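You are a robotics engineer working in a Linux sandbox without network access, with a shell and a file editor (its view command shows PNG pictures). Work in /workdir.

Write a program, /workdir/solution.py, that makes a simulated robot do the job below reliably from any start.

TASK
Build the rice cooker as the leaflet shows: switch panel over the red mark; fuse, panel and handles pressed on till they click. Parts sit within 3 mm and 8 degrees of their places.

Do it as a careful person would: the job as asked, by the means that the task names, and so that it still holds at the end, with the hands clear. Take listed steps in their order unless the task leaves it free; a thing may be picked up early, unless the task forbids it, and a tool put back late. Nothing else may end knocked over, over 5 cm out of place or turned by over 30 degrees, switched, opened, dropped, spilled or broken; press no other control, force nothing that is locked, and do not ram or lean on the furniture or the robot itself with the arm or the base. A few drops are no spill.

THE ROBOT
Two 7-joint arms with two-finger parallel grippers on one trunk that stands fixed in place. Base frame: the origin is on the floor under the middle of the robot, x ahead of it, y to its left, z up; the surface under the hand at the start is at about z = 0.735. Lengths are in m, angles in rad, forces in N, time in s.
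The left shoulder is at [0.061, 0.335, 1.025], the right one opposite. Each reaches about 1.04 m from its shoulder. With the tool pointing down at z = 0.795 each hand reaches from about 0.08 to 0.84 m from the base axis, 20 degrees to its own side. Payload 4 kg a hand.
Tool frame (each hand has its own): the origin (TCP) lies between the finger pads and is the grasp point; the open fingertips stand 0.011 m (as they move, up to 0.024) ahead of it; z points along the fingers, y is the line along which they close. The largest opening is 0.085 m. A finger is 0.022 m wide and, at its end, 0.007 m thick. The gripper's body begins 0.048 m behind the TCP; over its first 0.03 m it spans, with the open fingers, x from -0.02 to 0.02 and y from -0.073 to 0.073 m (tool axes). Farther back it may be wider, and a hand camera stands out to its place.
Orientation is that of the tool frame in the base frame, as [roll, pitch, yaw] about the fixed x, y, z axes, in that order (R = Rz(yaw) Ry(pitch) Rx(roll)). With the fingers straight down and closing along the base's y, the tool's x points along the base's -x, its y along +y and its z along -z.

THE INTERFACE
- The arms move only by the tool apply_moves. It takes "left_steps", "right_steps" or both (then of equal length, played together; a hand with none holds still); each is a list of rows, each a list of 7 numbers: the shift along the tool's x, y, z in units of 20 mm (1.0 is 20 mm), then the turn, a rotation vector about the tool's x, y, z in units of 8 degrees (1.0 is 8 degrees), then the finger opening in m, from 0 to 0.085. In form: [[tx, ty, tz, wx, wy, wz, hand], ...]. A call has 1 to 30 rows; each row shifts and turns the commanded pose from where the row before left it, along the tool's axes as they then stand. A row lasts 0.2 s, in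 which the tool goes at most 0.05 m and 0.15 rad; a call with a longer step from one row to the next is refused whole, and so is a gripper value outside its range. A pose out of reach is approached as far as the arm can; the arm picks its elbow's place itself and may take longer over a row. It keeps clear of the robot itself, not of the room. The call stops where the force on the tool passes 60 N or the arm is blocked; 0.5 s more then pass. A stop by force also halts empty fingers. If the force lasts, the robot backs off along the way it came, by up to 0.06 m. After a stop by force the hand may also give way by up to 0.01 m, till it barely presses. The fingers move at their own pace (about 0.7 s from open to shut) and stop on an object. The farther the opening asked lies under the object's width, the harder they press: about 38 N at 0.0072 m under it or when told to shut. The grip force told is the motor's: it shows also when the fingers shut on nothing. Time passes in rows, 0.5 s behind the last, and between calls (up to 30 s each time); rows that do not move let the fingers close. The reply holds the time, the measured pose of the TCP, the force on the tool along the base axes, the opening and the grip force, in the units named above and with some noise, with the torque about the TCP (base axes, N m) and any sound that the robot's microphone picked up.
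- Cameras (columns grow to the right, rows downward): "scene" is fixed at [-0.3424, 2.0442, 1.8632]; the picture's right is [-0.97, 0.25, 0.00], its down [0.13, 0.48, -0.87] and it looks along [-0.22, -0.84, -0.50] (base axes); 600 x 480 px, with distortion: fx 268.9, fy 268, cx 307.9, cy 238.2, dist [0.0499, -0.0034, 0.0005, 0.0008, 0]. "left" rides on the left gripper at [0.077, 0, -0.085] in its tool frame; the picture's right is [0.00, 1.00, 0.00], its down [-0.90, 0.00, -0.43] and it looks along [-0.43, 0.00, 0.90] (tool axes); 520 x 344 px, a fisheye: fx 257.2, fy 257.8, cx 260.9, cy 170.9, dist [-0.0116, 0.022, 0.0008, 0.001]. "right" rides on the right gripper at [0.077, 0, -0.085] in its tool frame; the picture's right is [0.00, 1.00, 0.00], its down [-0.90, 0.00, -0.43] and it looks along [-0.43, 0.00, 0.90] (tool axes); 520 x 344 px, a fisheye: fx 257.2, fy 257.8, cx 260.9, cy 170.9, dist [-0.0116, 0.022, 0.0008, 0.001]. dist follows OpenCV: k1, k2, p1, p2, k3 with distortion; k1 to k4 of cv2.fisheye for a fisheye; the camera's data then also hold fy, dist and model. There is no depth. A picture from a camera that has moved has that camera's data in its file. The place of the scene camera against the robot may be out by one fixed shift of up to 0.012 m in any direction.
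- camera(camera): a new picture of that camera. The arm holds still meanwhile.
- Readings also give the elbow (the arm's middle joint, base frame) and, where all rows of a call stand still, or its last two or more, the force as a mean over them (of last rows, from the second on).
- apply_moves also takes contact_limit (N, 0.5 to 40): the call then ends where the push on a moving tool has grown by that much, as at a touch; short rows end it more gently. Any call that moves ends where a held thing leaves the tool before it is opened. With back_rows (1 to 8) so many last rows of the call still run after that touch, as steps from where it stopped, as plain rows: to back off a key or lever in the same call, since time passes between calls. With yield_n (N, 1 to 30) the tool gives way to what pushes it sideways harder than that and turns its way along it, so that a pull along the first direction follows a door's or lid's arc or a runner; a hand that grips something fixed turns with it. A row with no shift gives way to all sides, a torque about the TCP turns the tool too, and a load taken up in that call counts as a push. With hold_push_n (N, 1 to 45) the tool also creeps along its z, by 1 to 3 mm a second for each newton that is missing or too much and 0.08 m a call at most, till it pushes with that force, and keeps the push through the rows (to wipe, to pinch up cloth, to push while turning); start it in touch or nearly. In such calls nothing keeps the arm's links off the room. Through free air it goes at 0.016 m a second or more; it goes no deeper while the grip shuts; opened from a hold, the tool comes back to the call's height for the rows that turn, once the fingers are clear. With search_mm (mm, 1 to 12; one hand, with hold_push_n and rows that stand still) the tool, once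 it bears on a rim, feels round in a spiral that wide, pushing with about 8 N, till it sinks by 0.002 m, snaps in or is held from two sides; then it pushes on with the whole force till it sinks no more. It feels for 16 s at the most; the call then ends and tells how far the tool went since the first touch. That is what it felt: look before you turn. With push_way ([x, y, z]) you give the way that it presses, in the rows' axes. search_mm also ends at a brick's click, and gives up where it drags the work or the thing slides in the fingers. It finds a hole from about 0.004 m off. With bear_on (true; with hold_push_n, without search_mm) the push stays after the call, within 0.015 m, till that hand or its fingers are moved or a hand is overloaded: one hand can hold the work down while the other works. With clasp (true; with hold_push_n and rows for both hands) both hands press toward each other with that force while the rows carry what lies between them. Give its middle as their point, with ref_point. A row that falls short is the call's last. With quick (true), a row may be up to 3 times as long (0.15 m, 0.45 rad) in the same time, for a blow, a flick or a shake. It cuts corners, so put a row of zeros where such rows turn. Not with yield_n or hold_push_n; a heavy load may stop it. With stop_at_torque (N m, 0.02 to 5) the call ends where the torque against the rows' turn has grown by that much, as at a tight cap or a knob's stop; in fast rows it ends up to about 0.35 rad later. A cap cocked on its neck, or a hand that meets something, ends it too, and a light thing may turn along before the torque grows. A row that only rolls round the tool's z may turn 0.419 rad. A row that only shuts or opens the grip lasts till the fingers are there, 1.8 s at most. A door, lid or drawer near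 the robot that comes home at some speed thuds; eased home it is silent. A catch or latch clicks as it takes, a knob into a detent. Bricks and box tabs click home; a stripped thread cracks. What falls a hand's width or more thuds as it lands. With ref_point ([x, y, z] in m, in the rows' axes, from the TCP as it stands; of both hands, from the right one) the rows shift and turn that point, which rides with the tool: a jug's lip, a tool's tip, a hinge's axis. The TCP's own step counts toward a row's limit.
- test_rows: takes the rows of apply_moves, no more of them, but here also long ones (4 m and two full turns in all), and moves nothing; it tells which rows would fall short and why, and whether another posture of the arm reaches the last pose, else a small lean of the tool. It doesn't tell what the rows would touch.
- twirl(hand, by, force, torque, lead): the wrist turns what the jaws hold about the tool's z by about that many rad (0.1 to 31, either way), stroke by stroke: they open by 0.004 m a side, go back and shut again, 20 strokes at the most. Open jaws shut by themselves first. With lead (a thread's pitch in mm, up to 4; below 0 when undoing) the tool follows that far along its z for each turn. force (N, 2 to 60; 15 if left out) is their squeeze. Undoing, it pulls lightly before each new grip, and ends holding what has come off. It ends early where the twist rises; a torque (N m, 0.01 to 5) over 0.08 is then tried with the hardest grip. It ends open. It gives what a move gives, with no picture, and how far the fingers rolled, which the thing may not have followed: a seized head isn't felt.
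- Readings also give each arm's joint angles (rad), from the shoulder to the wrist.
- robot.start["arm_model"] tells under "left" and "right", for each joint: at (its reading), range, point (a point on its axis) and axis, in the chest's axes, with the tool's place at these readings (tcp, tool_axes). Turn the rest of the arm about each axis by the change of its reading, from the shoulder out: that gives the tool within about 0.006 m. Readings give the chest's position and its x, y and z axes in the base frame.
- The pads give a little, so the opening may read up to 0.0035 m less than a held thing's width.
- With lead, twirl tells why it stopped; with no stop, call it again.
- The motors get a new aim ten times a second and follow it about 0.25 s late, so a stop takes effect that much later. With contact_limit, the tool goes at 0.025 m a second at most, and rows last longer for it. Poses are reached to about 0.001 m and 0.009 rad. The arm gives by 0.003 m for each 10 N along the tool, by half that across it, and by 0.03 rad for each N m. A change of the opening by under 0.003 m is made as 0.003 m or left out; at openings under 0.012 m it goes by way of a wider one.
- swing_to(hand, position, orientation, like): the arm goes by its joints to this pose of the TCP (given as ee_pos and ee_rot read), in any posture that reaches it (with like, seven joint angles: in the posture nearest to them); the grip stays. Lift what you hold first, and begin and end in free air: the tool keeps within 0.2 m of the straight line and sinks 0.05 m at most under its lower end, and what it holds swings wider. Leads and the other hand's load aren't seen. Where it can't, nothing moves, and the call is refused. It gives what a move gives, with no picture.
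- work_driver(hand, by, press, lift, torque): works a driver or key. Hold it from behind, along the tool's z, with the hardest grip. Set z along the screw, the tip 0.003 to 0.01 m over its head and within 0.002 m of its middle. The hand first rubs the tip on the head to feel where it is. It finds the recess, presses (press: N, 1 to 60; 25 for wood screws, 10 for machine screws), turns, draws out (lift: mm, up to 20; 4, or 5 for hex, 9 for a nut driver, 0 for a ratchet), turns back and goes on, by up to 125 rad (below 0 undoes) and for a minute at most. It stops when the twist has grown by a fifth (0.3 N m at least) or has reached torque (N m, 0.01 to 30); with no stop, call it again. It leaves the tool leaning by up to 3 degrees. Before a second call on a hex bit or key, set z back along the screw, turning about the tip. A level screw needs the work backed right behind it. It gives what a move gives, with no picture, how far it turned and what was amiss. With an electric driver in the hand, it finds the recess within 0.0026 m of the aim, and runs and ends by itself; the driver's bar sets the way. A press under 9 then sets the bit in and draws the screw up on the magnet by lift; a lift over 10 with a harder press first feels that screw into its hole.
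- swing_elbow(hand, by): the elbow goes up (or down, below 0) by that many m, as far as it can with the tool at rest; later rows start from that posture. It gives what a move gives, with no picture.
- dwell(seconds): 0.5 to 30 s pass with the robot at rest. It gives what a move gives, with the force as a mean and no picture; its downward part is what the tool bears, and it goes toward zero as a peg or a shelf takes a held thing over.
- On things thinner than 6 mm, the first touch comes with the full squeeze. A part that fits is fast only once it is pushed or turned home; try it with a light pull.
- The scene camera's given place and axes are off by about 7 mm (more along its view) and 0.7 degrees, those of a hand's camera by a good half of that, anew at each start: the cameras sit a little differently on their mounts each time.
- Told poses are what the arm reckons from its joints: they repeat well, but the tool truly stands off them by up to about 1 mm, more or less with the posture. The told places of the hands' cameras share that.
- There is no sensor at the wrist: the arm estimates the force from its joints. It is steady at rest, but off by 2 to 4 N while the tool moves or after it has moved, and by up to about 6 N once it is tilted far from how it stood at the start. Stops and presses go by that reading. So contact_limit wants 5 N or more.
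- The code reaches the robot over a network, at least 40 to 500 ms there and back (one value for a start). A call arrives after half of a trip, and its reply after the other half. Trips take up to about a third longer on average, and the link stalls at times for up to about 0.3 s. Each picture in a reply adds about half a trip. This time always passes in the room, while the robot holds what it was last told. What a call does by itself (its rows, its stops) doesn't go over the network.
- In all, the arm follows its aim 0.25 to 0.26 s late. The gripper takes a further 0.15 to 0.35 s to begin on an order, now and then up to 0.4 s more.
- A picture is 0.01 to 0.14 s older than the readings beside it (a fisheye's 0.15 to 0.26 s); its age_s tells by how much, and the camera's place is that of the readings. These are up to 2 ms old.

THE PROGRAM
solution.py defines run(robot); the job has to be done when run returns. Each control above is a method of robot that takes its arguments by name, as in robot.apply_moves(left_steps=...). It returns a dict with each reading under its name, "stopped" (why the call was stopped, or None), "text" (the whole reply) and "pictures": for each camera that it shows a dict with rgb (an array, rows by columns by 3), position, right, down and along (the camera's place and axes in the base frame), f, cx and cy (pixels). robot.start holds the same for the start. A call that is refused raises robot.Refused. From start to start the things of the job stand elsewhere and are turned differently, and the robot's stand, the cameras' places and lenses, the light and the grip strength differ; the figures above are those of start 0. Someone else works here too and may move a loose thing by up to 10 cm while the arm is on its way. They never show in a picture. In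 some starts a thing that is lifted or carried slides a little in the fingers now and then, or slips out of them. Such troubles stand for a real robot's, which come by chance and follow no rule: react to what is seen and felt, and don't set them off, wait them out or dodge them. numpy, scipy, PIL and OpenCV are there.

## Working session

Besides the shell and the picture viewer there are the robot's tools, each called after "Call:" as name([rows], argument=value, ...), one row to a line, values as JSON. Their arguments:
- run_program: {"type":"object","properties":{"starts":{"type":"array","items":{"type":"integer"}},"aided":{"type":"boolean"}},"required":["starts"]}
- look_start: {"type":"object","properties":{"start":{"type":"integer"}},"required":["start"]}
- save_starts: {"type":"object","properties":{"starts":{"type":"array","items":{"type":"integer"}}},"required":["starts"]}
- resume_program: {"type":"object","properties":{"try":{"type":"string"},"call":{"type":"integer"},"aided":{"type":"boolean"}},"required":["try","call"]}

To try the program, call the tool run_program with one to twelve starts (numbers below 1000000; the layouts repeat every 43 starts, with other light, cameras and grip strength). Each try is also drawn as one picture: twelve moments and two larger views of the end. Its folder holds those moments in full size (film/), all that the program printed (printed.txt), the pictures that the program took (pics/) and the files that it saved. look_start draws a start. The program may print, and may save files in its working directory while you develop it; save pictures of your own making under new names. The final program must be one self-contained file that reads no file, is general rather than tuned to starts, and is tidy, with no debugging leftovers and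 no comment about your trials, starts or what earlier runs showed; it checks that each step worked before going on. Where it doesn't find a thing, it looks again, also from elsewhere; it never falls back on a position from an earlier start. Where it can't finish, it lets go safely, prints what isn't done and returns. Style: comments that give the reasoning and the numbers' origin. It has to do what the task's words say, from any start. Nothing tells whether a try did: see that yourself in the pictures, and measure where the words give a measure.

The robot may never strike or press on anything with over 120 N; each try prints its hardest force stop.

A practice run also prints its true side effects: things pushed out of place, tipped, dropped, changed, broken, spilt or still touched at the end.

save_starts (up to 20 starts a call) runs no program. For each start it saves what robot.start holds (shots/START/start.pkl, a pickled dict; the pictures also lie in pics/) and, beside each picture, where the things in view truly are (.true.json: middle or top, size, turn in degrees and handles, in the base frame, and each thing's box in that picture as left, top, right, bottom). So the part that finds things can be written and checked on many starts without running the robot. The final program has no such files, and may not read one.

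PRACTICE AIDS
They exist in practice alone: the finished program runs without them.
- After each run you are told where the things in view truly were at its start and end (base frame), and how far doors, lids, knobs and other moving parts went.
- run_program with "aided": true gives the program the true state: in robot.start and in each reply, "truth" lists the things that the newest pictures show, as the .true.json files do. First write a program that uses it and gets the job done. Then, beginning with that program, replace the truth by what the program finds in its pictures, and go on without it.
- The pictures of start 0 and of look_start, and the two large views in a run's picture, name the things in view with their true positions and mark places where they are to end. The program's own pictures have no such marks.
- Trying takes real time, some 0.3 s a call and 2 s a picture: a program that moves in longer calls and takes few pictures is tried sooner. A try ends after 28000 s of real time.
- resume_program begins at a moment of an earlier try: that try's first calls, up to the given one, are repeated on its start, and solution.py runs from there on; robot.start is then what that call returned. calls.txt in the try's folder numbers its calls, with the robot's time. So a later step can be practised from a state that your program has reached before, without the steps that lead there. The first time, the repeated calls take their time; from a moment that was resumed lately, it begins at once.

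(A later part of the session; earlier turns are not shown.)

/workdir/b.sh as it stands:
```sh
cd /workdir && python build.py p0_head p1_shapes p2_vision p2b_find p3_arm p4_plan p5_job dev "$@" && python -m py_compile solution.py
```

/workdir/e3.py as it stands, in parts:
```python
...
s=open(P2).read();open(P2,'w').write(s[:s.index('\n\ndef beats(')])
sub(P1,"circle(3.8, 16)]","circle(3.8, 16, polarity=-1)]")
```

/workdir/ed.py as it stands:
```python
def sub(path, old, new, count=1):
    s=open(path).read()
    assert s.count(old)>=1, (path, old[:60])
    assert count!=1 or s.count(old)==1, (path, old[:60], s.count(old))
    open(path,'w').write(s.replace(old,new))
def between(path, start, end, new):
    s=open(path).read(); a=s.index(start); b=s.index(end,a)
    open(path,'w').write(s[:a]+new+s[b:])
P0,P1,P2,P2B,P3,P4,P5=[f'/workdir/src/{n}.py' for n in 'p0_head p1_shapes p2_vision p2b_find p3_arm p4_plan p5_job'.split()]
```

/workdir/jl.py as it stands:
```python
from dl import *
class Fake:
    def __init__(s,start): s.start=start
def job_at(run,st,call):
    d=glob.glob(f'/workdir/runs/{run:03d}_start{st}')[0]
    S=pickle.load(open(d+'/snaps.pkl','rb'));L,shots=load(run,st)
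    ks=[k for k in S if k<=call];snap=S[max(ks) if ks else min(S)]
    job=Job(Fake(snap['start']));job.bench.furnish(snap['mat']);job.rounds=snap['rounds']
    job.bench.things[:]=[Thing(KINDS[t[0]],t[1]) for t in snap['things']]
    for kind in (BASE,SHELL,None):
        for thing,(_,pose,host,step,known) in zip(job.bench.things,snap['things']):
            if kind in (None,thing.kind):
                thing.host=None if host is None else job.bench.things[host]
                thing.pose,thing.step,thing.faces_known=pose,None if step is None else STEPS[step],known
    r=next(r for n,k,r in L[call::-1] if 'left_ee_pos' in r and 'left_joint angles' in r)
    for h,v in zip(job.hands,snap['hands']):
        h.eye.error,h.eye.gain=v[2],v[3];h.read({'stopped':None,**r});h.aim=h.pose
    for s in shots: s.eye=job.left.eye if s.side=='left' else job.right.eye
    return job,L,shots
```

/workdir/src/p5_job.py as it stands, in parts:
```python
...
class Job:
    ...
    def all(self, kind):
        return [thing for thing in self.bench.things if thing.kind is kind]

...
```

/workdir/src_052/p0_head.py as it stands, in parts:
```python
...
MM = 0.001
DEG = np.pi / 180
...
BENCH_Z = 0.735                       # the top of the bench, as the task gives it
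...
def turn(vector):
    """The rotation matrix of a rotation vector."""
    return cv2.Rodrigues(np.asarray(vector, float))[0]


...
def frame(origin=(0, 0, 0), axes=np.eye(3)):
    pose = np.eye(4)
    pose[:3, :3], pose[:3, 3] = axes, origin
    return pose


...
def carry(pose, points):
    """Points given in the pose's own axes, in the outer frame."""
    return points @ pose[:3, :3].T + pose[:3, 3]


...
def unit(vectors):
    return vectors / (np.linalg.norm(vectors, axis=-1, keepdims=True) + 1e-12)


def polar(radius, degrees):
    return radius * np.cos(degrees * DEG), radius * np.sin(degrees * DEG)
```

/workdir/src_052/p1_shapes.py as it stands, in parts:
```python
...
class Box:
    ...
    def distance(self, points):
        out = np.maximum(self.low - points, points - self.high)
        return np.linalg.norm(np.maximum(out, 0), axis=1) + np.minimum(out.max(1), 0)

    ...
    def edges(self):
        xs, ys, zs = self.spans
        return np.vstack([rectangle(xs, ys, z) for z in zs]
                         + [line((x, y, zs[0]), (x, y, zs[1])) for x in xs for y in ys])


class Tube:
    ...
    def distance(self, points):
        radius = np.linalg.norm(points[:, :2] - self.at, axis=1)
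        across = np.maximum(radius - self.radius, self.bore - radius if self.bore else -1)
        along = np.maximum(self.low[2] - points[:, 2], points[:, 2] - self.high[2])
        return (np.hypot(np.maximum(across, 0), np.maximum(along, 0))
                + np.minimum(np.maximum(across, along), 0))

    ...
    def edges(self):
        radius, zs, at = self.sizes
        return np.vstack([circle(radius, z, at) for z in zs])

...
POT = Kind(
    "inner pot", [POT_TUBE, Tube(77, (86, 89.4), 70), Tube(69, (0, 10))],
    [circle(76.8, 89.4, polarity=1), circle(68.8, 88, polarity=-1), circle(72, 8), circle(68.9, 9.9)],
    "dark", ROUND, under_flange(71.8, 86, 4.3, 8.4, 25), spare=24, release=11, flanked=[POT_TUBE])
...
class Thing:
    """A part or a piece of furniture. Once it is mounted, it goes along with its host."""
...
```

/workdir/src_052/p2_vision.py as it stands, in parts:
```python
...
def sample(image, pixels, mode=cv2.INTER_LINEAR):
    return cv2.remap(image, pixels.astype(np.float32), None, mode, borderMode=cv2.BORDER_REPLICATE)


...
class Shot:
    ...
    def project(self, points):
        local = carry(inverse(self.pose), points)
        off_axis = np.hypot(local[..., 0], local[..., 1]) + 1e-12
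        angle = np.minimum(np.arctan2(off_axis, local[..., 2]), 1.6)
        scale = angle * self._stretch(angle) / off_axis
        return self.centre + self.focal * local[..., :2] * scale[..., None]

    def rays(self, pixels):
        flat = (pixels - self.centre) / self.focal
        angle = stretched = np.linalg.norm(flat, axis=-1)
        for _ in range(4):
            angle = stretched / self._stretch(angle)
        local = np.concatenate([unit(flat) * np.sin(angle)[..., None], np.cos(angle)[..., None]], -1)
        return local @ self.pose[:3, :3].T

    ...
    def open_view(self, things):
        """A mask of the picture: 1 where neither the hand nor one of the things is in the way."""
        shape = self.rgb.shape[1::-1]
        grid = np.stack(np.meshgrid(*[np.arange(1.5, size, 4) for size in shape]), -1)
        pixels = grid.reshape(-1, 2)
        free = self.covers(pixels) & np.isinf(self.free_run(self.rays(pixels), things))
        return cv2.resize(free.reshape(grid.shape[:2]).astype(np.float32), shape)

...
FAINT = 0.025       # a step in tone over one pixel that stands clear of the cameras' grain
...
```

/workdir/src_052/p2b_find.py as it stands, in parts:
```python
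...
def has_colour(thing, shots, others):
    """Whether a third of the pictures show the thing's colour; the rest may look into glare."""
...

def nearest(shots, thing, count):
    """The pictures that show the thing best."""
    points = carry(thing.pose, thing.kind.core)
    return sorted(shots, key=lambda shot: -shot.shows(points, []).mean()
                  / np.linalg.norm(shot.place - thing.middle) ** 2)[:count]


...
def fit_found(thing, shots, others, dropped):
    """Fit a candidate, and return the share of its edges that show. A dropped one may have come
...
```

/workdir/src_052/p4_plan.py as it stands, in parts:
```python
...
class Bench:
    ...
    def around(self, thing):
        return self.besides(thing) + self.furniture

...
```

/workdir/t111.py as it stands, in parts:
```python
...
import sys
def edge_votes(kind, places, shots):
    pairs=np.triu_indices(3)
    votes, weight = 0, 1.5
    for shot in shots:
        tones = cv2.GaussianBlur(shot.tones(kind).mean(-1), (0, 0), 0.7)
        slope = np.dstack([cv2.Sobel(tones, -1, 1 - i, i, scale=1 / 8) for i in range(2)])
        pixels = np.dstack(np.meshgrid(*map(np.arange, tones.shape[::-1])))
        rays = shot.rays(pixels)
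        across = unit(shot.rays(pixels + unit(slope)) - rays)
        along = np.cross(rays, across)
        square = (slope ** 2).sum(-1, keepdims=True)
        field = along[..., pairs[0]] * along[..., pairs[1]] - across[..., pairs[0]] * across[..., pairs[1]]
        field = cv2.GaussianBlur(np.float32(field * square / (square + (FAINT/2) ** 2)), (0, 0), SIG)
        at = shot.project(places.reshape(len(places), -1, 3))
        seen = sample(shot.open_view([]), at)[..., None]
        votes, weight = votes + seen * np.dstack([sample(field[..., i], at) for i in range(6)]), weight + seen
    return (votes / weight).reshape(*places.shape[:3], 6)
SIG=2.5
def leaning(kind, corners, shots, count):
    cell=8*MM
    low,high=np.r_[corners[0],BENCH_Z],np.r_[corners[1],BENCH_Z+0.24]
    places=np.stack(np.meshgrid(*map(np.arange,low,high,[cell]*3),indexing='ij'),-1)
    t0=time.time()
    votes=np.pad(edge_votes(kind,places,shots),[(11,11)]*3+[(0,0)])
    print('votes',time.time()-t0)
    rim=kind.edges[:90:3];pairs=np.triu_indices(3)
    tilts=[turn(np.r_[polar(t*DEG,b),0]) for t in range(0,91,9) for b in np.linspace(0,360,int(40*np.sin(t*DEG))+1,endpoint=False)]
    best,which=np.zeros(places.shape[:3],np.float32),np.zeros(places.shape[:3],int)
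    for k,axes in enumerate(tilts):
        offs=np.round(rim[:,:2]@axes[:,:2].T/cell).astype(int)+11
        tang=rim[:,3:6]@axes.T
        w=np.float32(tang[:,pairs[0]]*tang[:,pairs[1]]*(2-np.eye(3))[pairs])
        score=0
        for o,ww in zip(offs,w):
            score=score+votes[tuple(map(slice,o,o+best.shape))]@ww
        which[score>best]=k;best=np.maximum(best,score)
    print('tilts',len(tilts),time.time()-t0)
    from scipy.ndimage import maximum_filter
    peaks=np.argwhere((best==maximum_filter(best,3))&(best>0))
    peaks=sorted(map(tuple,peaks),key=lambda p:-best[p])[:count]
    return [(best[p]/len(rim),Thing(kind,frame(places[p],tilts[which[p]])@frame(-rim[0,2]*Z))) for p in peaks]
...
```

```bash
cd /workdir && cat > e40.py <<'EOF'
from ed import *
sub(P2B,'''def nearest(shots, thing, count):
''','''def edge_votes(kind, places, shots):
    """For a grid of places in space: which way an edge would have to run there to match the
    pictures. The vote for a tangent t is t M t; the upper half of each matrix M is returned."""
    rows, columns = np.triu_indices(3)
    total, weight = 0, 1.5
    for shot in shots:
        tones = cv2.GaussianBlur(shot.tones(kind).mean(-1), (0, 0), 0.7)
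        slope = np.dstack([cv2.Sobel(tones, -1, 1 - i, i, scale=1 / 8) for i in range(2)])
        pixels = np.dstack(np.meshgrid(*map(np.arange, tones.shape[::-1])))
        across = unit(shot.rays(pixels + unit(slope)) - shot.rays(pixels))
        along = np.cross(shot.rays(pixels), across)
        square = (slope ** 2).sum(-1, keepdims=True)
        field = along[..., rows] * along[..., columns] - across[..., rows] * across[..., columns]
        field = cv2.GaussianBlur(np.float32(field * square / (square + FAINT ** 2 / 4)), (0, 0), 2.5)
        pixels = shot.project(places.reshape(len(places), -1, 3))
        seen = sample(shot.open_view([]), pixels)[..., None]
        total = total + seen * np.dstack([sample(field[..., i], pixels) for i in range(6)])
        weight = weight + seen
    return (total / weight).reshape(*places.shape[:3], 6)


def leaning(kind, count, corners, shots, others):
    """The likeliest large things of this kind at any height and tilt, clear of the others.
    The rim is tried every 8 mm, and tilted in steps of 9 degrees up to lying on its side."""
    cell, margin, rim, upper = 8 * MM, 11, kind.edges[:90:3], np.triu_indices(3)
    spans = map(np.arange, (*corners[0], BENCH_Z), (*corners[1], BENCH_Z + 0.24), [cell] * 3)
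    places = np.stack(np.meshgrid(*spans, indexing="ij"), -1)
    votes = np.pad(edge_votes(kind, places, shots), [(margin, margin)] * 3 + [(0, 0)])
    found = []
    for tilt in np.arange(9, 91, 9) * DEG:
        for bearing in np.linspace(0, 360, int(40 * np.sin(tilt)), endpoint=False):
            axes, score = turn((*polar(tilt, bearing), 0)), 0
            for point, tangent in zip(rim[:, :2] @ axes[:, :2].T, rim[:, 3:6] @ axes.T):
                first = np.round(point / cell).astype(int) + margin
                products = np.float32(np.outer(tangent, tangent) * (2 - np.eye(3)))[upper]
                score = score + votes[tuple(map(slice, first, first + places.shape[:3]))] @ products
            for index in np.argpartition(-score, 30, axis=None)[:30]:
                pose = frame(places.reshape(-1, 3)[index], axes) @ frame(-rim[0, 2] * Z)
                found.append((score.flat[index], Thing(kind, pose)))
    chosen = []
    for _, thing in sorted(found, key=lambda entry: -entry[0]):
        skin = carry(thing.pose, kind.skin)
        if (len(chosen) < count and abs(skin[:, 2].min() - BENCH_Z - 60 * MM) < 60 * MM + cell
                and all(np.linalg.norm(thing.middle - other.middle) > 2 * cell for other in chosen)
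                and not any(other.distance(skin).min() < -cell for other in others)):
            chosen.append(thing)
    return chosen


def nearest(shots, thing, count):
''')
EOF
python e40.py && sh b.sh && cat > t112.py <<'EOF'
from jl import *
for st,c0,c1 in((352,748,786),(352,787,828),(362,725,761),(362,762,800)):
    job,L,shots=job_at(54,st,c0)
    sh=[s for s in shots if c0<=s.call<=c1]
    print(st,len(sh),[ (t['centre'],t['tilt']) for t in sh[-3].truth if t['name']=='inner pot'])
    others=[t for t in job.around(None) if t.kind is not POT];t0=time.time()
    C=leaning(POT,8,job.bench.corners,sh,others);print(time.time()-t0)
    for t in C:
        m0=t.middle;a0=np.arccos(t.pose[2,2])/DEG
        f=fit_found(t,sh,others,True)
        print(np.round(m0/MM),round(a0),'->',np.round(t.middle/MM),round(np.arccos(t.pose[2,2])/DEG),np.round(f,2),has_colour(t,sh,others))
    print(time.time()-t0)
EOF
cat lib.py; python t112.py
```

```text
import os
for _p in ['p0_head','p1_shapes','p2_vision','p2b_find','p3_arm','p4_plan','p5_job']:
    _f=f'/workdir/src/{_p}.py'
    if os.path.exists(_f): exec(compile(open(_f).read(),_f,'exec'))
352 19 [([0.671, -0.096, 0.872], 33)]
25.310776472091675
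[671. -99. 867.] 36 -> [671. -96. 872.] 32 0.75 True
[663. -91. 883.] 36 -> [671. -96. 872.] 32 0.75 True
[675. -89. 852.] 18 -> [671. -96. 872.] 32 0.75 True
[684. -87. 867.] 36 -> [671. -96. 872.] 32 0.75 True
[ 652. -103.  875.] 36 -> [671. -96. 872.] 32 0.74 True
[662. -84. 863.] 45 -> [661. -79. 863.] 45 0.17 True
[660. -90. 811.] 9 -> [664. -85. 811.] 9 0.09 True
[659. -73. 804.] 18 -> [664. -71. 804.] 18 0.09 True
36.60536575317383
352 18 [([0.671, -0.096, 0.872], 33)]
24.73703408241272
[671. -91. 867.] 36 -> [671. -96. 871.] 32 0.71 True
[663. -91. 883.] 36 -> [671. -96. 872.] 32 0.74 True
[674. -89. 847.] 27 -> [671. -96. 871.] 32 0.71 True
[ 663. -107.  875.] 36 -> [671. -96. 871.] 32 0.72 True
[659. -73. 804.] 18 -> [663. -70. 804.] 18 0.11 True
[683. -92. 883.] 36 -> [671. -96. 871.] 32 0.7 True
[657. -89. 855.] 45 -> [671. -96. 872.] 32 0.74 True
[660. -90. 803.] 9 -> [665. -85. 803.] 9 0.12 True
35.620906352996826
362 17 [([0.611, -0.299, 0.818], 56)]
20.299304008483887
[ 608. -129.  811.] 9 -> [ 603. -124.  811.] 9 0.28 True
[ 621. -138.  799.] 27 -> [ 626. -133.  799.] 27 0.22 True
[ 588. -147.  807.] 45 -> [ 584. -142.  807.] 45 0.23 True
[ 588. -105.  807.] 45 -> [ 594. -111.  807.] 45 0.2 True
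[ 614. -150.  807.] 45 -> [ 613. -146.  807.] 45 0.21 False
[608. -98. 807.] 45 -> [ 602. -103.  807.] 45 0.21 True
[ 577. -129.  807.] 45 -> [ 579. -127.  807.] 45 0.22 True
[ 628. -147.  815.] 45 -> [ 628. -142.  815.] 45 0.22 True
32.078404664993286
362 18 [([0.611, -0.299, 0.818], 56)]
22.535794973373413
[ 608. -129.  811.] 9 -> [ 606. -124.  811.] 9 0.37 True
[ 618. -146.  811.] 36 -> [ 613. -149.  811.] 36 0.2 True
[ 588. -105.  807.] 45 -> [ 594. -111.  807.] 45 0.2 True
[ 588. -147.  807.] 45 -> [ 583. -142.  807.] 45 0.23 True
[ 577. -129.  807.] 45 -> [ 579. -127.  807.] 45 0.21 True
[608. -98. 807.] 45 -> [ 607. -104.  807.] 45 0.21 True
[ 596. -139.  823.] 45 -> [ 599. -133.  823.] 45 0.26 False
[ 591. -116.  821.] 54 -> [ 595. -122.  821.] 54 0.2 True
35.031885862350464
```

```bash
cd /workdir && wc -l src/*.py && cat src/p5_job.py
```

```text
   158 src/dev.py
    83 src/p0_head.py
   404 src/p1_shapes.py
   253 src/p2_vision.py
   303 src/p2b_find.py
   229 src/p3_arm.py
   426 src/p4_plan.py
   747 src/p5_job.py
    10 src/x.py
  2613 total


# ---------------------------------------------------------------- the job

class Step:
    """A part's seat in the frame of its host, from how far above it is lined up, and how far it
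    has to slide down by itself because the fingers cannot follow (all in mm)."""

    def __init__(self, kind, host, x=0, y=0, z=0, degrees=0, hover=28, drop=0, clicks=False):
        self.kind, self.host, self.clicks = kind, host, clicks
        self.seat = frame(np.array([x, y, z]) * MM, turn(degrees * DEG * Z))
        self.hover, self.drop = hover * MM, drop * MM


# The order of the leaflet.
STEPS = [
    *[Step(POST, BASE, *pin, 8) for pin in PIN_CIRCLE],
    Step(FUSE, BASE, *SOCKET, 8, clicks=True),
    Step(LEVER, BASE, z=8, hover=32),
    Step(SPRING, BASE, z=16),
    Step(PLATE, BASE, z=19.7),
    Step(SENSOR, BASE, z=28, drop=5),
    SHELL_STEP := Step(SHELL, BASE, z=16, hover=40),
    *[Step(HANDLE, SHELL, side * SIDE_BLADE, 0, SIDE_LEDGE + 2.3, 90, clicks=True) for side in (1, -1)],
    Step(PANEL, SHELL, 0, -FRONT_BLADE, FRONT_LEDGE + 2, hover=32, clicks=True),
    Step(POT, SHELL, z=23, hover=90, drop=6),
    Step(LID, SHELL, z=105, hover=45),
]

# Where the right hand looks from (x and y from the mat's middle in mm, heading in degrees);
# the left hand does so in mirror image. Every part shows in three or more pictures of a round.
LOOKOUTS = [[(-140, -195, 90), (10, 5, 90), (-70, -45, 180), (10, -175, 270)],
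            [(-200, -100, 140), (-40, -230, 170), (70, -90, 225), (-150, -20, 250)]]
GIVE = 0.9 * MM                               # of the pads, while they press a part on something
SIDEWAYS = 1 * MM                             # what arm, pads and shell give together for a newton
HOME = 4.2 * MM     # the arm backs off a touch by up to 3 mm; the shallowest seat is 6 mm deep
# Where a part is tried if it stays on the rim of its seat: along the tool's x and y, nearest
# first, in three rounds. The seats have 0.5 mm of play or more, so a grid of 0.9 mm finds them.
GRID = sorted((0.9 * MM * np.array([x, y]) for x in range(-3, 4) for y in range(-2, 3)
               if x * x + 2 * y * y < 10), key=np.linalg.norm)
TRIALS = [GRID[:1], GRID[:9], GRID[9:]]
# The task allows 3 mm. The errors of plate, shell, pot and lid add up, so each gets a quarter.
SEATED, CENTRED = 2.6 * MM, 0.75 * MM
NEAR = 9 * MM                                 # a part that is nearer to its seat may be in it
HOST_DOUBT = np.r_[2 * MM, 2 * MM, 0, 0, 0, 1 * DEG]      # of the pose of the base or the shell
UNDERSIZE = 1.2 * MM                          # so much too far away the base seems to a true arm
TRIES = 7                                     # for each step


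def nearest_seat(thing, step, host):
    """Of the poses in which the thing sits right, the one nearest to its own; in the host's frame."""
    return min((step.seat @ alike for alike in step.kind.alike),
               key=lambda seat: apart(host.pose @ seat, thing.pose)[1])


class Job:
    """Both hands, what they know of the bench, and the work on it."""

    def __init__(self, robot):
        self.left, self.right = self.hands = [Hand(robot, side) for side in ("left", "right")]
        self.bench = Bench(self.hands)
        self.planner, self.around = Planner(self.bench), self.bench.around
        self.rounds = 0                                   # of pictures of the whole bench
        self.troubles, self.seatings = Counter(), Counter()       # for each step
        self.handled = set()                              # the kinds that a hand has had hold of

    def all(self, kind):
        return [thing for thing in self.bench.things if thing.kind is kind]

    def the(self, kind):
        if not self.all(kind):
            raise Trouble(f"the {kind.name} is not in sight")
        return self.all(kind)[0]

    def steps_left(self):
        return [step for step in STEPS if not any(thing.step is step for thing in self.bench.things)]

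    # ------------------------------------------------------------ getting about

    def travel(self, hand, goal, feeling=False):
        """The hand never stands just where the plan had it, so the margins may have to shrink.
        Near a joint's limit the robot can still help itself with its elbow."""
        for spare, berth in ((SPARE, WIDE_BERTH), (0.05, 12 * MM), (-0.3, 6 * MM)):
            way = self.bench.way(hand, hand.aim, hand.angles, goal, max(hand.asked, hand.opening),
                                 hand.load, hand.hold, spare, berth)
            if way:
                break
            hand.lift_elbow(20 * MM)
        else:
            raise Trouble(f"the {hand.side} hand has no clear way")
        for leg in way[0]:
            hand.play(leg, feeling)

    def park(self, hand):
        if apart(hand.aim, self.bench.home(hand))[0] > 10 * MM:
            self.travel(hand, self.bench.home(hand))

    def use(self, hand):
        """Only one hand is over the work at a time."""
        self.park(self.left if hand is self.right else self.right)

    def limber(self, hand):
        """Bring an empty arm into its best posture. A twisted one is swung back high before the
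        trunk and far from the wall, because the tool may stray by 0.2 m meanwhile."""
        if np.any(hand.plain_posture() != hand.angles):
            self.use(hand)
            high = frame(hand.chain.shoulder * (1, 0.4, 1) + 0.36 * X, hand.aim[:3, :3])
            hand.ease_to(hand.chain.drawn_in(raised(hand.aim, high[2, 3] - hand.aim[2, 3])), PACE)
            hand.ease_to(high, PACE)
            hand.untwist()
            print("  limber", np.round(hand.angles, 2))  #dev
        hand.lift_elbow()

    def approach(self, hand, goal, opening):
        """Bring an empty hand down to the goal, after a look from above, and take a picture.
        It feels its way down, since someone may have put something there unseen."""
        self.use(hand)
        hand.asked = opening
        self.travel(hand, hand.chain.drawn_in(raised(goal, max(BENCH_Z + OVER_ALL - goal[2, 3], 0))))
        self.check_loose_things(hand.look())
        self.travel(hand, goal, feeling=True)
        hand.ease_to(goal)
        return hand.look()

    # ------------------------------------------------------------ looking over the bench

    def find_bench(self):
        """The blue mat tells where the work lies; the hands rise until they see enough of it."""
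        for _ in range(3):
            mat = find_mat([hand.shot for hand in self.hands])
            if mat is not None:
                return self.bench.furnish(mat)
            for hand in self.hands:
                hand.ease_to(hand.chain.drawn_in(raised(hand.aim, 60 * MM)))
                hand.look()
        raise Trouble("the work mat is not in sight")

    def look_around(self):
        shots = []
        self.limber(self.left)
        for hand, side in ((self.right, 1), (self.left, -1)):
            self.use(hand)
            hand.asked = OPEN
            for x, y, heading in LOOKOUTS[self.rounds % len(LOOKOUTS)]:
                self.limber(hand)
                self.travel(hand, hand.chain.drawn_in(self.bench.above(x, side * y, 240, side * heading)))
                shots.append(hand.look())
        self.rounds += 1
        return shots

    def take_stock(self):
        """Look over the whole bench: forget what is no longer in its place, find what is missing.
        While something stays missing, more pictures are taken from elsewhere."""
        bench = self.bench
        if not bench.furniture:
            self.find_bench()
        shots = [hand.look() if self.rounds else hand.shot for hand in self.hands]
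        for enough in (CERTAIN, CONVINCING):
            shots += self.look_around()
            if not bench.things:
                pads = [find_pads(hand.eye, shots) for hand in self.hands]
                for kind in LARGE:
                    bench.things += candidates(kind, 1, bench.corners, BENCH_Z, shots, self.around(None))
                calibrate(bench.things, shots, bench.furniture, pads)
                mat = find_mat(shots)
                bench.furnish(bench.mat if mat is None else mat)
            bench.things = [thing for thing in bench.things if self.still_there(thing, shots)]
            for kind in COUNTS:
                if len(self.all(kind)) < COUNTS[kind]:
                    self.search(kind, shots, enough)
            if len(bench.things) == sum(COUNTS.values()):
                return

    def still_there(self, thing, shots):
        """What is built so far stays in the model. Its outermost part tells where it stands."""
        shots, others = nearest(shots, thing, 5), self.around(thing)
        if not (thing.host or any(other.host is thing for other in others)):
            fit = settle(thing, shots, others, 3 * MM, 3 * DEG)
            print("   still", thing.kind.name, np.round(fit, 2))  #dev
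            return fit.share > CERTAIN
        if thing.kind is (SHELL if any(shell.host for shell in self.all(SHELL)) else BASE):
            before, swings = thing.pose, np.arange(-18, 19, 3) * DEG
            # A knock shifts it by a little; someone else may move it by up to 100 mm.
            for shifts in (np.linspace(-36, 36, 41) * MM, np.linspace(-108, 108, 81) * MM):
                fit = refit(thing, shots, others, HOST_DOUBT, {0: shifts, 1: shifts, 5: swings})
                if fit.share > CONVINCING:
                    break
            note("still", thing, fit, before, shots[0])  #dev
            if thing.host:                                # it has taken the base along
                after, thing.pose = thing.pose, before
                thing.host.pose = after @ inverse(before) @ thing.host.pose
        return True

    def landings(self, kind, shots):
        """Where a part may have come to lie if it was dropped over the work."""
        step, others = self.steps_left()[0], self.around(None)
        for other in others:
            corners = [other.middle[:2] - 0.1, other.middle[:2] + 0.1]
            if kind in LARGE and kind is step.kind and other.kind is step.host:
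                yield from candidates(kind, 2, corners, (other.pose @ step.seat)[2, 3], shots, [])
            elif kind not in LARGE and other.kind in FLOORS:
                floor = other.pose[2, 3] + FLOORS[other.kind]
                yield from candidates(kind, 2, corners, floor, shots, others)

    def search(self, kind, shots, enough):
        """Find the missing parts of this kind: those that fit best, if they fit well enough."""
        others, step, dropped = self.around(None), self.steps_left()[0], kind in self.handled
        # A few more candidates are fitted than parts are missing, and yet more at a second look.
        count = COUNTS[kind] - len(self.all(kind)) + (1 if kind in LARGE else 7 if self.rounds > 1 else 2)
        found = list(candidates(kind, count, self.bench.corners, BENCH_Z, shots, others))
        if dropped and kind is LEVER:                     # on its edge, it looks much the same from afar
            found += [Thing(kind, resting(kind, *flat.middle[:2], 0, flat.pose[:3, :3] @ ON_EDGE))
                      for flat in found]
        found += self.landings(kind, shots) if dropped else []
        seated = [Thing(kind, host.pose @ step.seat) for host in self.all(step.host)
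                  if dropped and kind is step.kind]
        shares = {thing: fit_found(thing, shots, others, dropped) for thing in found + seated}
        print("  search", kind.name, [(round(float(shares[t]), 2), *np.round(t.middle / MM).astype(int).tolist(), round(np.arccos(np.clip(t.pose[2, 2], -1, 1)) / DEG)) for t in sorted(shares, key=shares.get)[:-5:-1]]) if self.rounds > 1 else 0  #dev
        for thing in sorted(shares, key=shares.get, reverse=True):
            # What lies in or on the work overlaps it in the model, so it needs the better proof.
            if any(collide(thing, other) for other in self.bench.things):
                proven = ((thing in seated or kind in LARGE) and shares[thing] > CERTAIN
                          and has_colour(thing, shots, others)
                          and not only_look_alike(thing, shots, others))
            else:
                proven = shares[thing] > (CERTAIN if thing in seated else enough)
            if proven and len(self.all(kind)) < COUNTS[kind]:
                self.bench.things.append(thing)
                found_note(thing, shares[thing])  #dev

    def check_loose_things(self, shot):
        """Someone may have moved a part into the hand's way; it is then missing from its place."""
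        seen = []  #dev
        for thing in self.bench.things:
            # Only what is near enough and in plain sight can be judged from one picture.
            near = np.linalg.norm(thing.middle - shot.place) < 0.25 + 2 * thing.kind.reach
            in_sight = shot.shows(carry(thing.pose, thing.kind.core), self.around(thing)).mean()
            if not thing.host and near and in_sight > (0.4 if thing.kind in LARGE else 0.9):
                with supposing(thing, thing.pose):
                    fit = refine([thing], [shot], self.around(thing), ON_BENCH / 2)
                seen.append(f"{thing.kind.name.split()[-1]} {fit.share:.2f}/{fit.count}")  #dev
                if fit.count > 30 and fit.share < CONVINCING / 2:
                    raise Trouble(f"the {thing.kind.name} is not where it was")
        print("  check", ", ".join(x for x in seen if float(x.split()[1][:4]) < 0.6), f"({len(seen)})")  #dev

    # ------------------------------------------------------------ looking closely

    def look_at(self, thing, normal):
        """A picture of a small thing's face with this normal, as close and as square as can be;
        or None. The hand stands beside the line of sight."""
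        points = carry(thing.pose, thing.kind.skin)
        points = points[points @ normal > (points @ normal).max() - 2 * MM]
        views = [(unit(np.r_[polar(1, bearing), slope]), bearing * DEG, distance * MM + thing.kind.reach)
                 for bearing in range(0, 360, 20) for slope in (0.85, 1.4)
                 for distance in (115, 145, 180, 230)]
        hands = sorted(self.hands, key=lambda hand: np.linalg.norm(hand.aim[:3, 3] - thing.middle))
        for out, bearing, distance in sorted(views, key=lambda view: -view[0] @ normal / view[2]):
            for hand, twist, lean in itertools.product(hands, (45, -45, 85, -85), (15, 0)):
                axes = tool_axes(bearing + twist * DEG, lean * DEG * unit(np.cross(Z, out)))
                tool = frame(thing.middle + distance * out - axes @ CAMERA, axes)
                if (out @ normal > 0.45 and hand.chain.leeway(tool) > 0
                        and hand.imagine(tool).shows(points, self.around(thing)).mean() > 0.95
< truncated lines 274-474 >
...awn_in(over_seat(SHELL.high[2] + WIDE_BERTH)))
            hand.play([hand.aim] * 2)
            self.refit_load(hand, hand.look())
        self.travel(hand, over_seat(step.hover))
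        hand.clicked = False
        for trials in TRIALS:
            hand.ease_to(over_seat(step.hover))
            shot = hand.look()
            self.refit_load(hand, shot)
            self.refit_host(host, shot)
            slide = 0 if trials is TRIALS[0] else self.slide(hand, shot)
            height = step.hover - 4 * MM
            for trial in trials:
                hand.ease_to(frame(hand.aim[:3, :2] @ trial * (1, 1, 0)) @ over_seat(height))
                left = self.lower(hand, raised(host.pose @ seat, step.drop))
                if left < HOME + slide or hand.clicked:
                    print("  trial", np.round(trial / MM, 1)) if trials is not TRIALS[0] else 0  #dev
                    return
                height = left + 3 * MM
                hand.ease_to(raised(hand.aim, 3 * MM), 3 * MM)
            hand.ease_to(raised(hand.aim, 7 * MM), 3 * MM)
        raise Trouble(f"the {step.kind.name} does not go into its seat")

    def press_home(self, hand, host):
        """Press ever harder until it clicks; such catches take up to 30 N. The ledges overhang the
        base, so there the push leans inward by 0.3 of its force, or the cooker would tip."""
        start, inward = hand.aim, unit((host.middle - hand.load.middle) * (1, 1, 0)) * (host.kind is SHELL)
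        for force in (14, 18, 22, 27, 32, 38):
            if not hand.clicked:
                hand.push(force, frame(0.3 * force * SIDEWAYS * inward) @ start)
                print("  push", force, hand.clicked)  #dev
        hand.push(TOUCH, start)
        if not hand.clicked:
            raise Trouble(f"the {hand.load.kind.name} does not click")

    def seat(self, move, step, host):
        """Carry a part to its seat. Returns whether it is done; pot and lid still need centring."""
        tell(move, True)  #dev
        thing, hand = move.thing, move.hand
        seat = inverse(host.pose) @ raised(move.goal, -step.drop)
        if host.kind is SHELL:                            # once in the hand, the part hides its seat
            above = raised(move.goal @ move.grip.pose, HOVER)
            self.refit_host(host, self.approach(hand, above, move.grip.opening))
        self.take(move)
        self.insert(hand, step, host, seat)
        self.seatings[step] += 1
        if step.clicks:
            self.press_home(hand, host)
        self.let_go(hand)
        thing.pose = host.pose @ seat
        if step.clicks:
            return True
        return self.sits(thing, host, seat, hand.look()) and step.kind not in (POT, LID)

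    def shove(self, thing, way, length):
        """Push a seated thing this far with the side of the shut fingers, if a hand gets there.
        On the far side of the work it may have to lean, fingertips outward, to reach."""
        def start():
            # Leaning over the knob, the fingers meet its upper edge first.
            early = (thing.kind.high[2] - height) * np.tan(lean) if radius < 0 else 0
            axes = tool_axes(heading, lean * np.sign(radius) * np.cross(way, Z))
            tip = thing.pose[:3, 3] + (radius - PAD - early - run_up) * way + height * Z
            return frame(tip - tip_ahead(0) * axes[:, 2], axes)

        (radius, height), run_up, along = SHOVES[thing.kind], 6 * MM, np.arctan2(way[1], way[0])
        for lean, heading, hand in itertools.product((0, 8 * DEG, 16 * DEG), (along, along + np.pi),
                                                     (self.right, self.left)):
            if self.planner.visit(hand, hand.aim, hand.angles, start(), HOVER, 0) is not None:
                shot = self.approach(hand, raised(start(), HOVER), 0)
                with suppress(Trouble):                   # a tipped shell fits badly from so near
                    self.refit_host(thing, shot)
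                hand.ease_to(raised(start(), HOVER))
                hand.sink_to(start()[2, 3], 3 * MM)
                if not hand.stopped:
                    hand.ease_to(frame((run_up + length) * way) @ start(), 1.5 * MM)
                    hand.ease_to(start())
                hand.ease_to(raised(start(), HOVER))
                print("  shove", hand.side, round(lean / DEG))  #dev
                return True
        return False

    def offset(self, thing, guide):
        """The level way from the thing's axis to the guide's. It is taken from two opposite
        sides, so that the errors of the camera and of the model's heights cancel."""
        ways = []
        for heading in (90, -90):
            shot = self.look_down(thing, heading)
            if shot:
                self.refit_host(thing, shot)
                self.refit_host(guide, shot, [Thing(brim, other.pose) for kind, brim in BRIMS.items()
                                              for other in self.all(kind)])
                ways.append((guide.pose - thing.pose)[:3, 3] * (1, 1, 0))
        if not ways:
            raise Trouble(f"the {thing.kind.name} cannot be seen from above")
        print("  centre", thing.kind.name, *np.round(np.array(ways)[:, :2] / MM, 1), np.round(np.mean(ways, axis=0)[:2] / MM, 1))  #dev
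        return np.mean(ways, axis=0)

    def centre(self, thing, guide, allowed=CENTRED):
        """Push a thing that has play in its seat onto the guide's axis. Returns how far it stays off."""
        off, lost = self.offset(thing, guide), 0.5 * MM   # so much of a push goes into the arm's give
        for _ in range(6):
            way, length = unit(off), np.linalg.norm(off)
            if length < allowed or not self.shove(thing, way, length + lost):
                break
            off = self.offset(thing, guide)
            lost = np.clip(lost + 0.6 * off @ way, -MM, 2.5 * MM)
        return np.linalg.norm(off)

    # ------------------------------------------------------------ the steps

    def turn_base(self):
        """With the red mark on the far side, the panel's seat is out of reach. The base is then
        lifted by its middle pin and turned by as little as will do, or else taken to a free spot."""
        def handy(pose):
            # The base may yet slide by some millimetres while the parts go in.
            with self.bench.without(self.bench.besides(shell)):
                with supposing(shell, frame(8 * MM * X) @ pose @ SHELL_STEP.seat):
                    return all(planner.within_reach(Thing(step.kind, shell.pose), shell.pose @ step.seat,
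                                                    step.kind.release)
                               for step in STEPS if step.host is SHELL and step.clicks)

        base, shell, planner = self.the(BASE), self.the(SHELL), self.planner
        if handy(base.pose):
            return
        turned = (base.pose @ spin(angle * DEG) for angle in sorted(range(-160, 181, 20), key=abs))
        moves = [planner.moves(base, [goal]) for goal in itertools.islice(filter(handy, turned), 3)]
        for move in itertools.chain(*moves, planner.set_downs(base, np.eye(3))):
            if handy(move.goal):
                return self.shift(move)

    def uncover(self, plate):
        """The plate has fallen on the work and may have knocked one of the tall parts askew. It is
        laid aside, and they count as loose until they have been seen in their seats again."""
        move = next(self.planner.set_downs(plate, levelled(plate.pose)), None)
        if move:
            self.shift(move)
            for part in self.all(POST) + self.all(SPRING):
                part.join(None, None, part.pose)
        return bool(move)

    def pluck(self, step, host):
        """A small round part that sits askew on its seat fits no model. So the fingers close there
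        from wide apart, and lay on the bench what they get; the bare pins are under 10 mm wide."""
        thing = Thing(step.kind, raised(host.pose @ step.seat, step.drop + 3 * MM))
        self.bench.things = self.bench.besides(*(other for other in self.all(step.kind) if not other.host))
        move = next(self.planner.set_downs(thing, np.eye(3)), None)
        if move:
            hand, pick = move.hand, thing.pose @ move.grip.pose
            self.approach(hand, raised(pick, HOVER), move.grip.opening + 14 * MM)
            hand.sink_to(pick[2, 3], 3 * MM)
            hand.grip(3 * MM)
            print("  pluck", hand.opening)  #dev
            if hand.opening > 10.5 * MM:
                self.bench.things.append(thing)
                hand.load, hand.hold = thing, inverse(move.grip.pose)
                hand.width, hand.origin = hand.opening, move.goal
                hand.ease_to(raised(pick, 20 * MM), 4 * MM)
                self.set_down(hand, move.goal)
        raise Trouble(f"the {step.kind.name} was not upright in its seat")

    def make_way_for_shell(self, seat):
        """The shell in its seat may bar the way to a handle or the panel: fetch those forward now."""
        for thing in self.all(HANDLE) + self.all(PANEL):
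            self.read_faces(thing)
            for _ in range(3):
                with supposing(self.the(SHELL), seat):
                    if self.planner.liftable(thing, ROOMY):
                        break
                move = (next(self.planner.set_downs(thing, levelled(thing.pose)), None)
                        or self.planner.clearing(thing, lambda: self.planner.liftable(thing)))
                if move:
                    self.shift(move)

    def mount(self, step):
        """Do one step of the leaflet, with the nearest part of its kind."""
        host = self.the(step.host)
        if step.kind is POST:
            self.turn_base()
            for hand in self.hands:
                self.gauge(hand, host)
        if step.kind is SHELL:
            self.make_way_for_shell(host.pose @ step.seat)
        seat = host.pose @ step.seat
        thing = min((thing for thing in self.all(step.kind) if not thing.host),
                    key=lambda thing: apart(thing.pose, seat)[0], default=None)
        if (step.kind in self.handled & {POST, SPRING, SENSOR} and self.troubles[step] in (2, 4)
                and (thing is None or apart(thing.pose, seat)[0] < 2 * NEAR)):
            self.pluck(step, host)
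        if thing is None:
            raise Trouble(f"the {step.kind.name} is not in sight")
        if step.kind is PLATE and collide(thing, host) and apart(thing.pose, seat)[0] > NEAR:
            if self.uncover(thing):
                return
        if step.host is SHELL and step.kind is not LID and apart(thing.pose, seat)[0] > NEAR:
            # Pressing may have tipped the shell onto the base's lip; a push toward the middle
            # drops it back. The last and finest look is taken before the pot hides the plate.
            snapshot(self, step)  #dev
            self.centre(host, self.the(PLATE), CENTRED if step.kind is POT else SEATED)
        for _ in range(8):
            snapshot(self, step)  #dev
            if self.advance(thing, step, host):
                return thing.join(host, step, host.pose @ nearest_seat(thing, step, host))
        raise Trouble(f"the {thing.kind.name} cannot be brought into position")

    def advance(self, thing, step, host):
        """Do the next thing that brings a part to its seat. Returns whether it is there."""
        for hand in self.hands:
            self.limber(hand)
        self.read_faces(thing)
        seat = nearest_seat(thing, step, host)
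        off, twist = apart(thing.pose, host.pose @ seat)
        if off < NEAR and twist < 8 * DEG and abs(thing.pose[2, 2]) > np.cos(3 * DEG) and not step.clicks:
            if step.kind in (POT, LID):
                return self.centre(thing, host) < SEATED
            # A second opinion, from elsewhere.
            shot = self.look_down(thing, 90) if step.kind in LARGE else self.look_at(thing, Z)
            if shot and self.sits(thing, host, seat, shot):
                return True
        seats = [raised(host.pose @ step.seat @ alike, step.drop) for alike in step.kind.alike]
        move = self.planner.next_move(thing, seats, step.hover)
        if move is None:
            self.push_clear(thing)
            raise Trouble(f"no grip could bring the {thing.kind.name} to its seat")
        if any(move.goal is seat for seat in seats):
            return self.seat(move, step, host)
        self.shift(move)
        return False

    def stand_clear(self, hand):
        """After a mishap: put back what the hand still holds, let go, and rise straight up."""
        thing, shut_on_something = hand.load, hand.opening > hand.asked + 2.5 * MM
        if thing and shut_on_something:
            put, hand.width = hand.origin @ inverse(hand.hold), hand.opening
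            self.travel(hand, raised(put, HOVER))
            hand.sink_to(put[2, 3] - 3 * MM, 2 * MM)
            self.let_go(hand)
            thing.pose = hand.origin
        elif thing:
            self.bench.things = self.bench.apart_from(thing)
            hand.load = None
        elif shut_on_something:
            hand.grip(hand.opening + 6 * MM)
        if hand.aim[2, 3] < BENCH_Z + OVER_ALL:
            hand.ease_to(hand.chain.drawn_in(raised(hand.aim, HOVER)))

    def build(self, mishaps):
        """Work through the leaflet. After a mishap the bench is looked over anew."""
        sure = bool(self.bench.things)
        while self.steps_left() and self.troubles[self.steps_left()[0]] < TRIES:
            step = self.steps_left()[0]
            try:
                if not sure:
                    for hand in self.hands:
                        self.stand_clear(hand)
                    self.take_stock()
                    sure = True
                else:
                    self.mount(step)
                    # The shell overhangs the base and hides what it comes down on.
                    sure = SHELL_STEP not in self.steps_left()[:1]
            except mishaps as mishap:
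                print(f"{mishap}; looking again")
                self.troubles[step] += 1
                sure = False

    def withdraw(self, mishaps):
        """Leave the work with empty hands, well clear of it."""
        for hand in self.hands:
            with suppress(*mishaps):
                self.stand_clear(hand)
            if hand.load:                                 # no way back: set it down right here
                with suppress(*mishaps):
                    hand.sink_to(BENCH_Z, 2 * MM)
                    self.let_go(hand)
        for hand in sorted(self.hands, key=lambda hand: -hand.aim[2, 3]) if self.bench.furniture else []:
            with suppress(*mishaps):
                self.park(hand)


def run(robot):
    job, mishaps = Job(robot), (Trouble, robot.Refused)
    job.build(mishaps)
    job.withdraw(mishaps)
    left = [step.kind.name for step in job.steps_left()]
    print("Not mounted: " + ", ".join(left) if left else "The rice cooker is built.")
```

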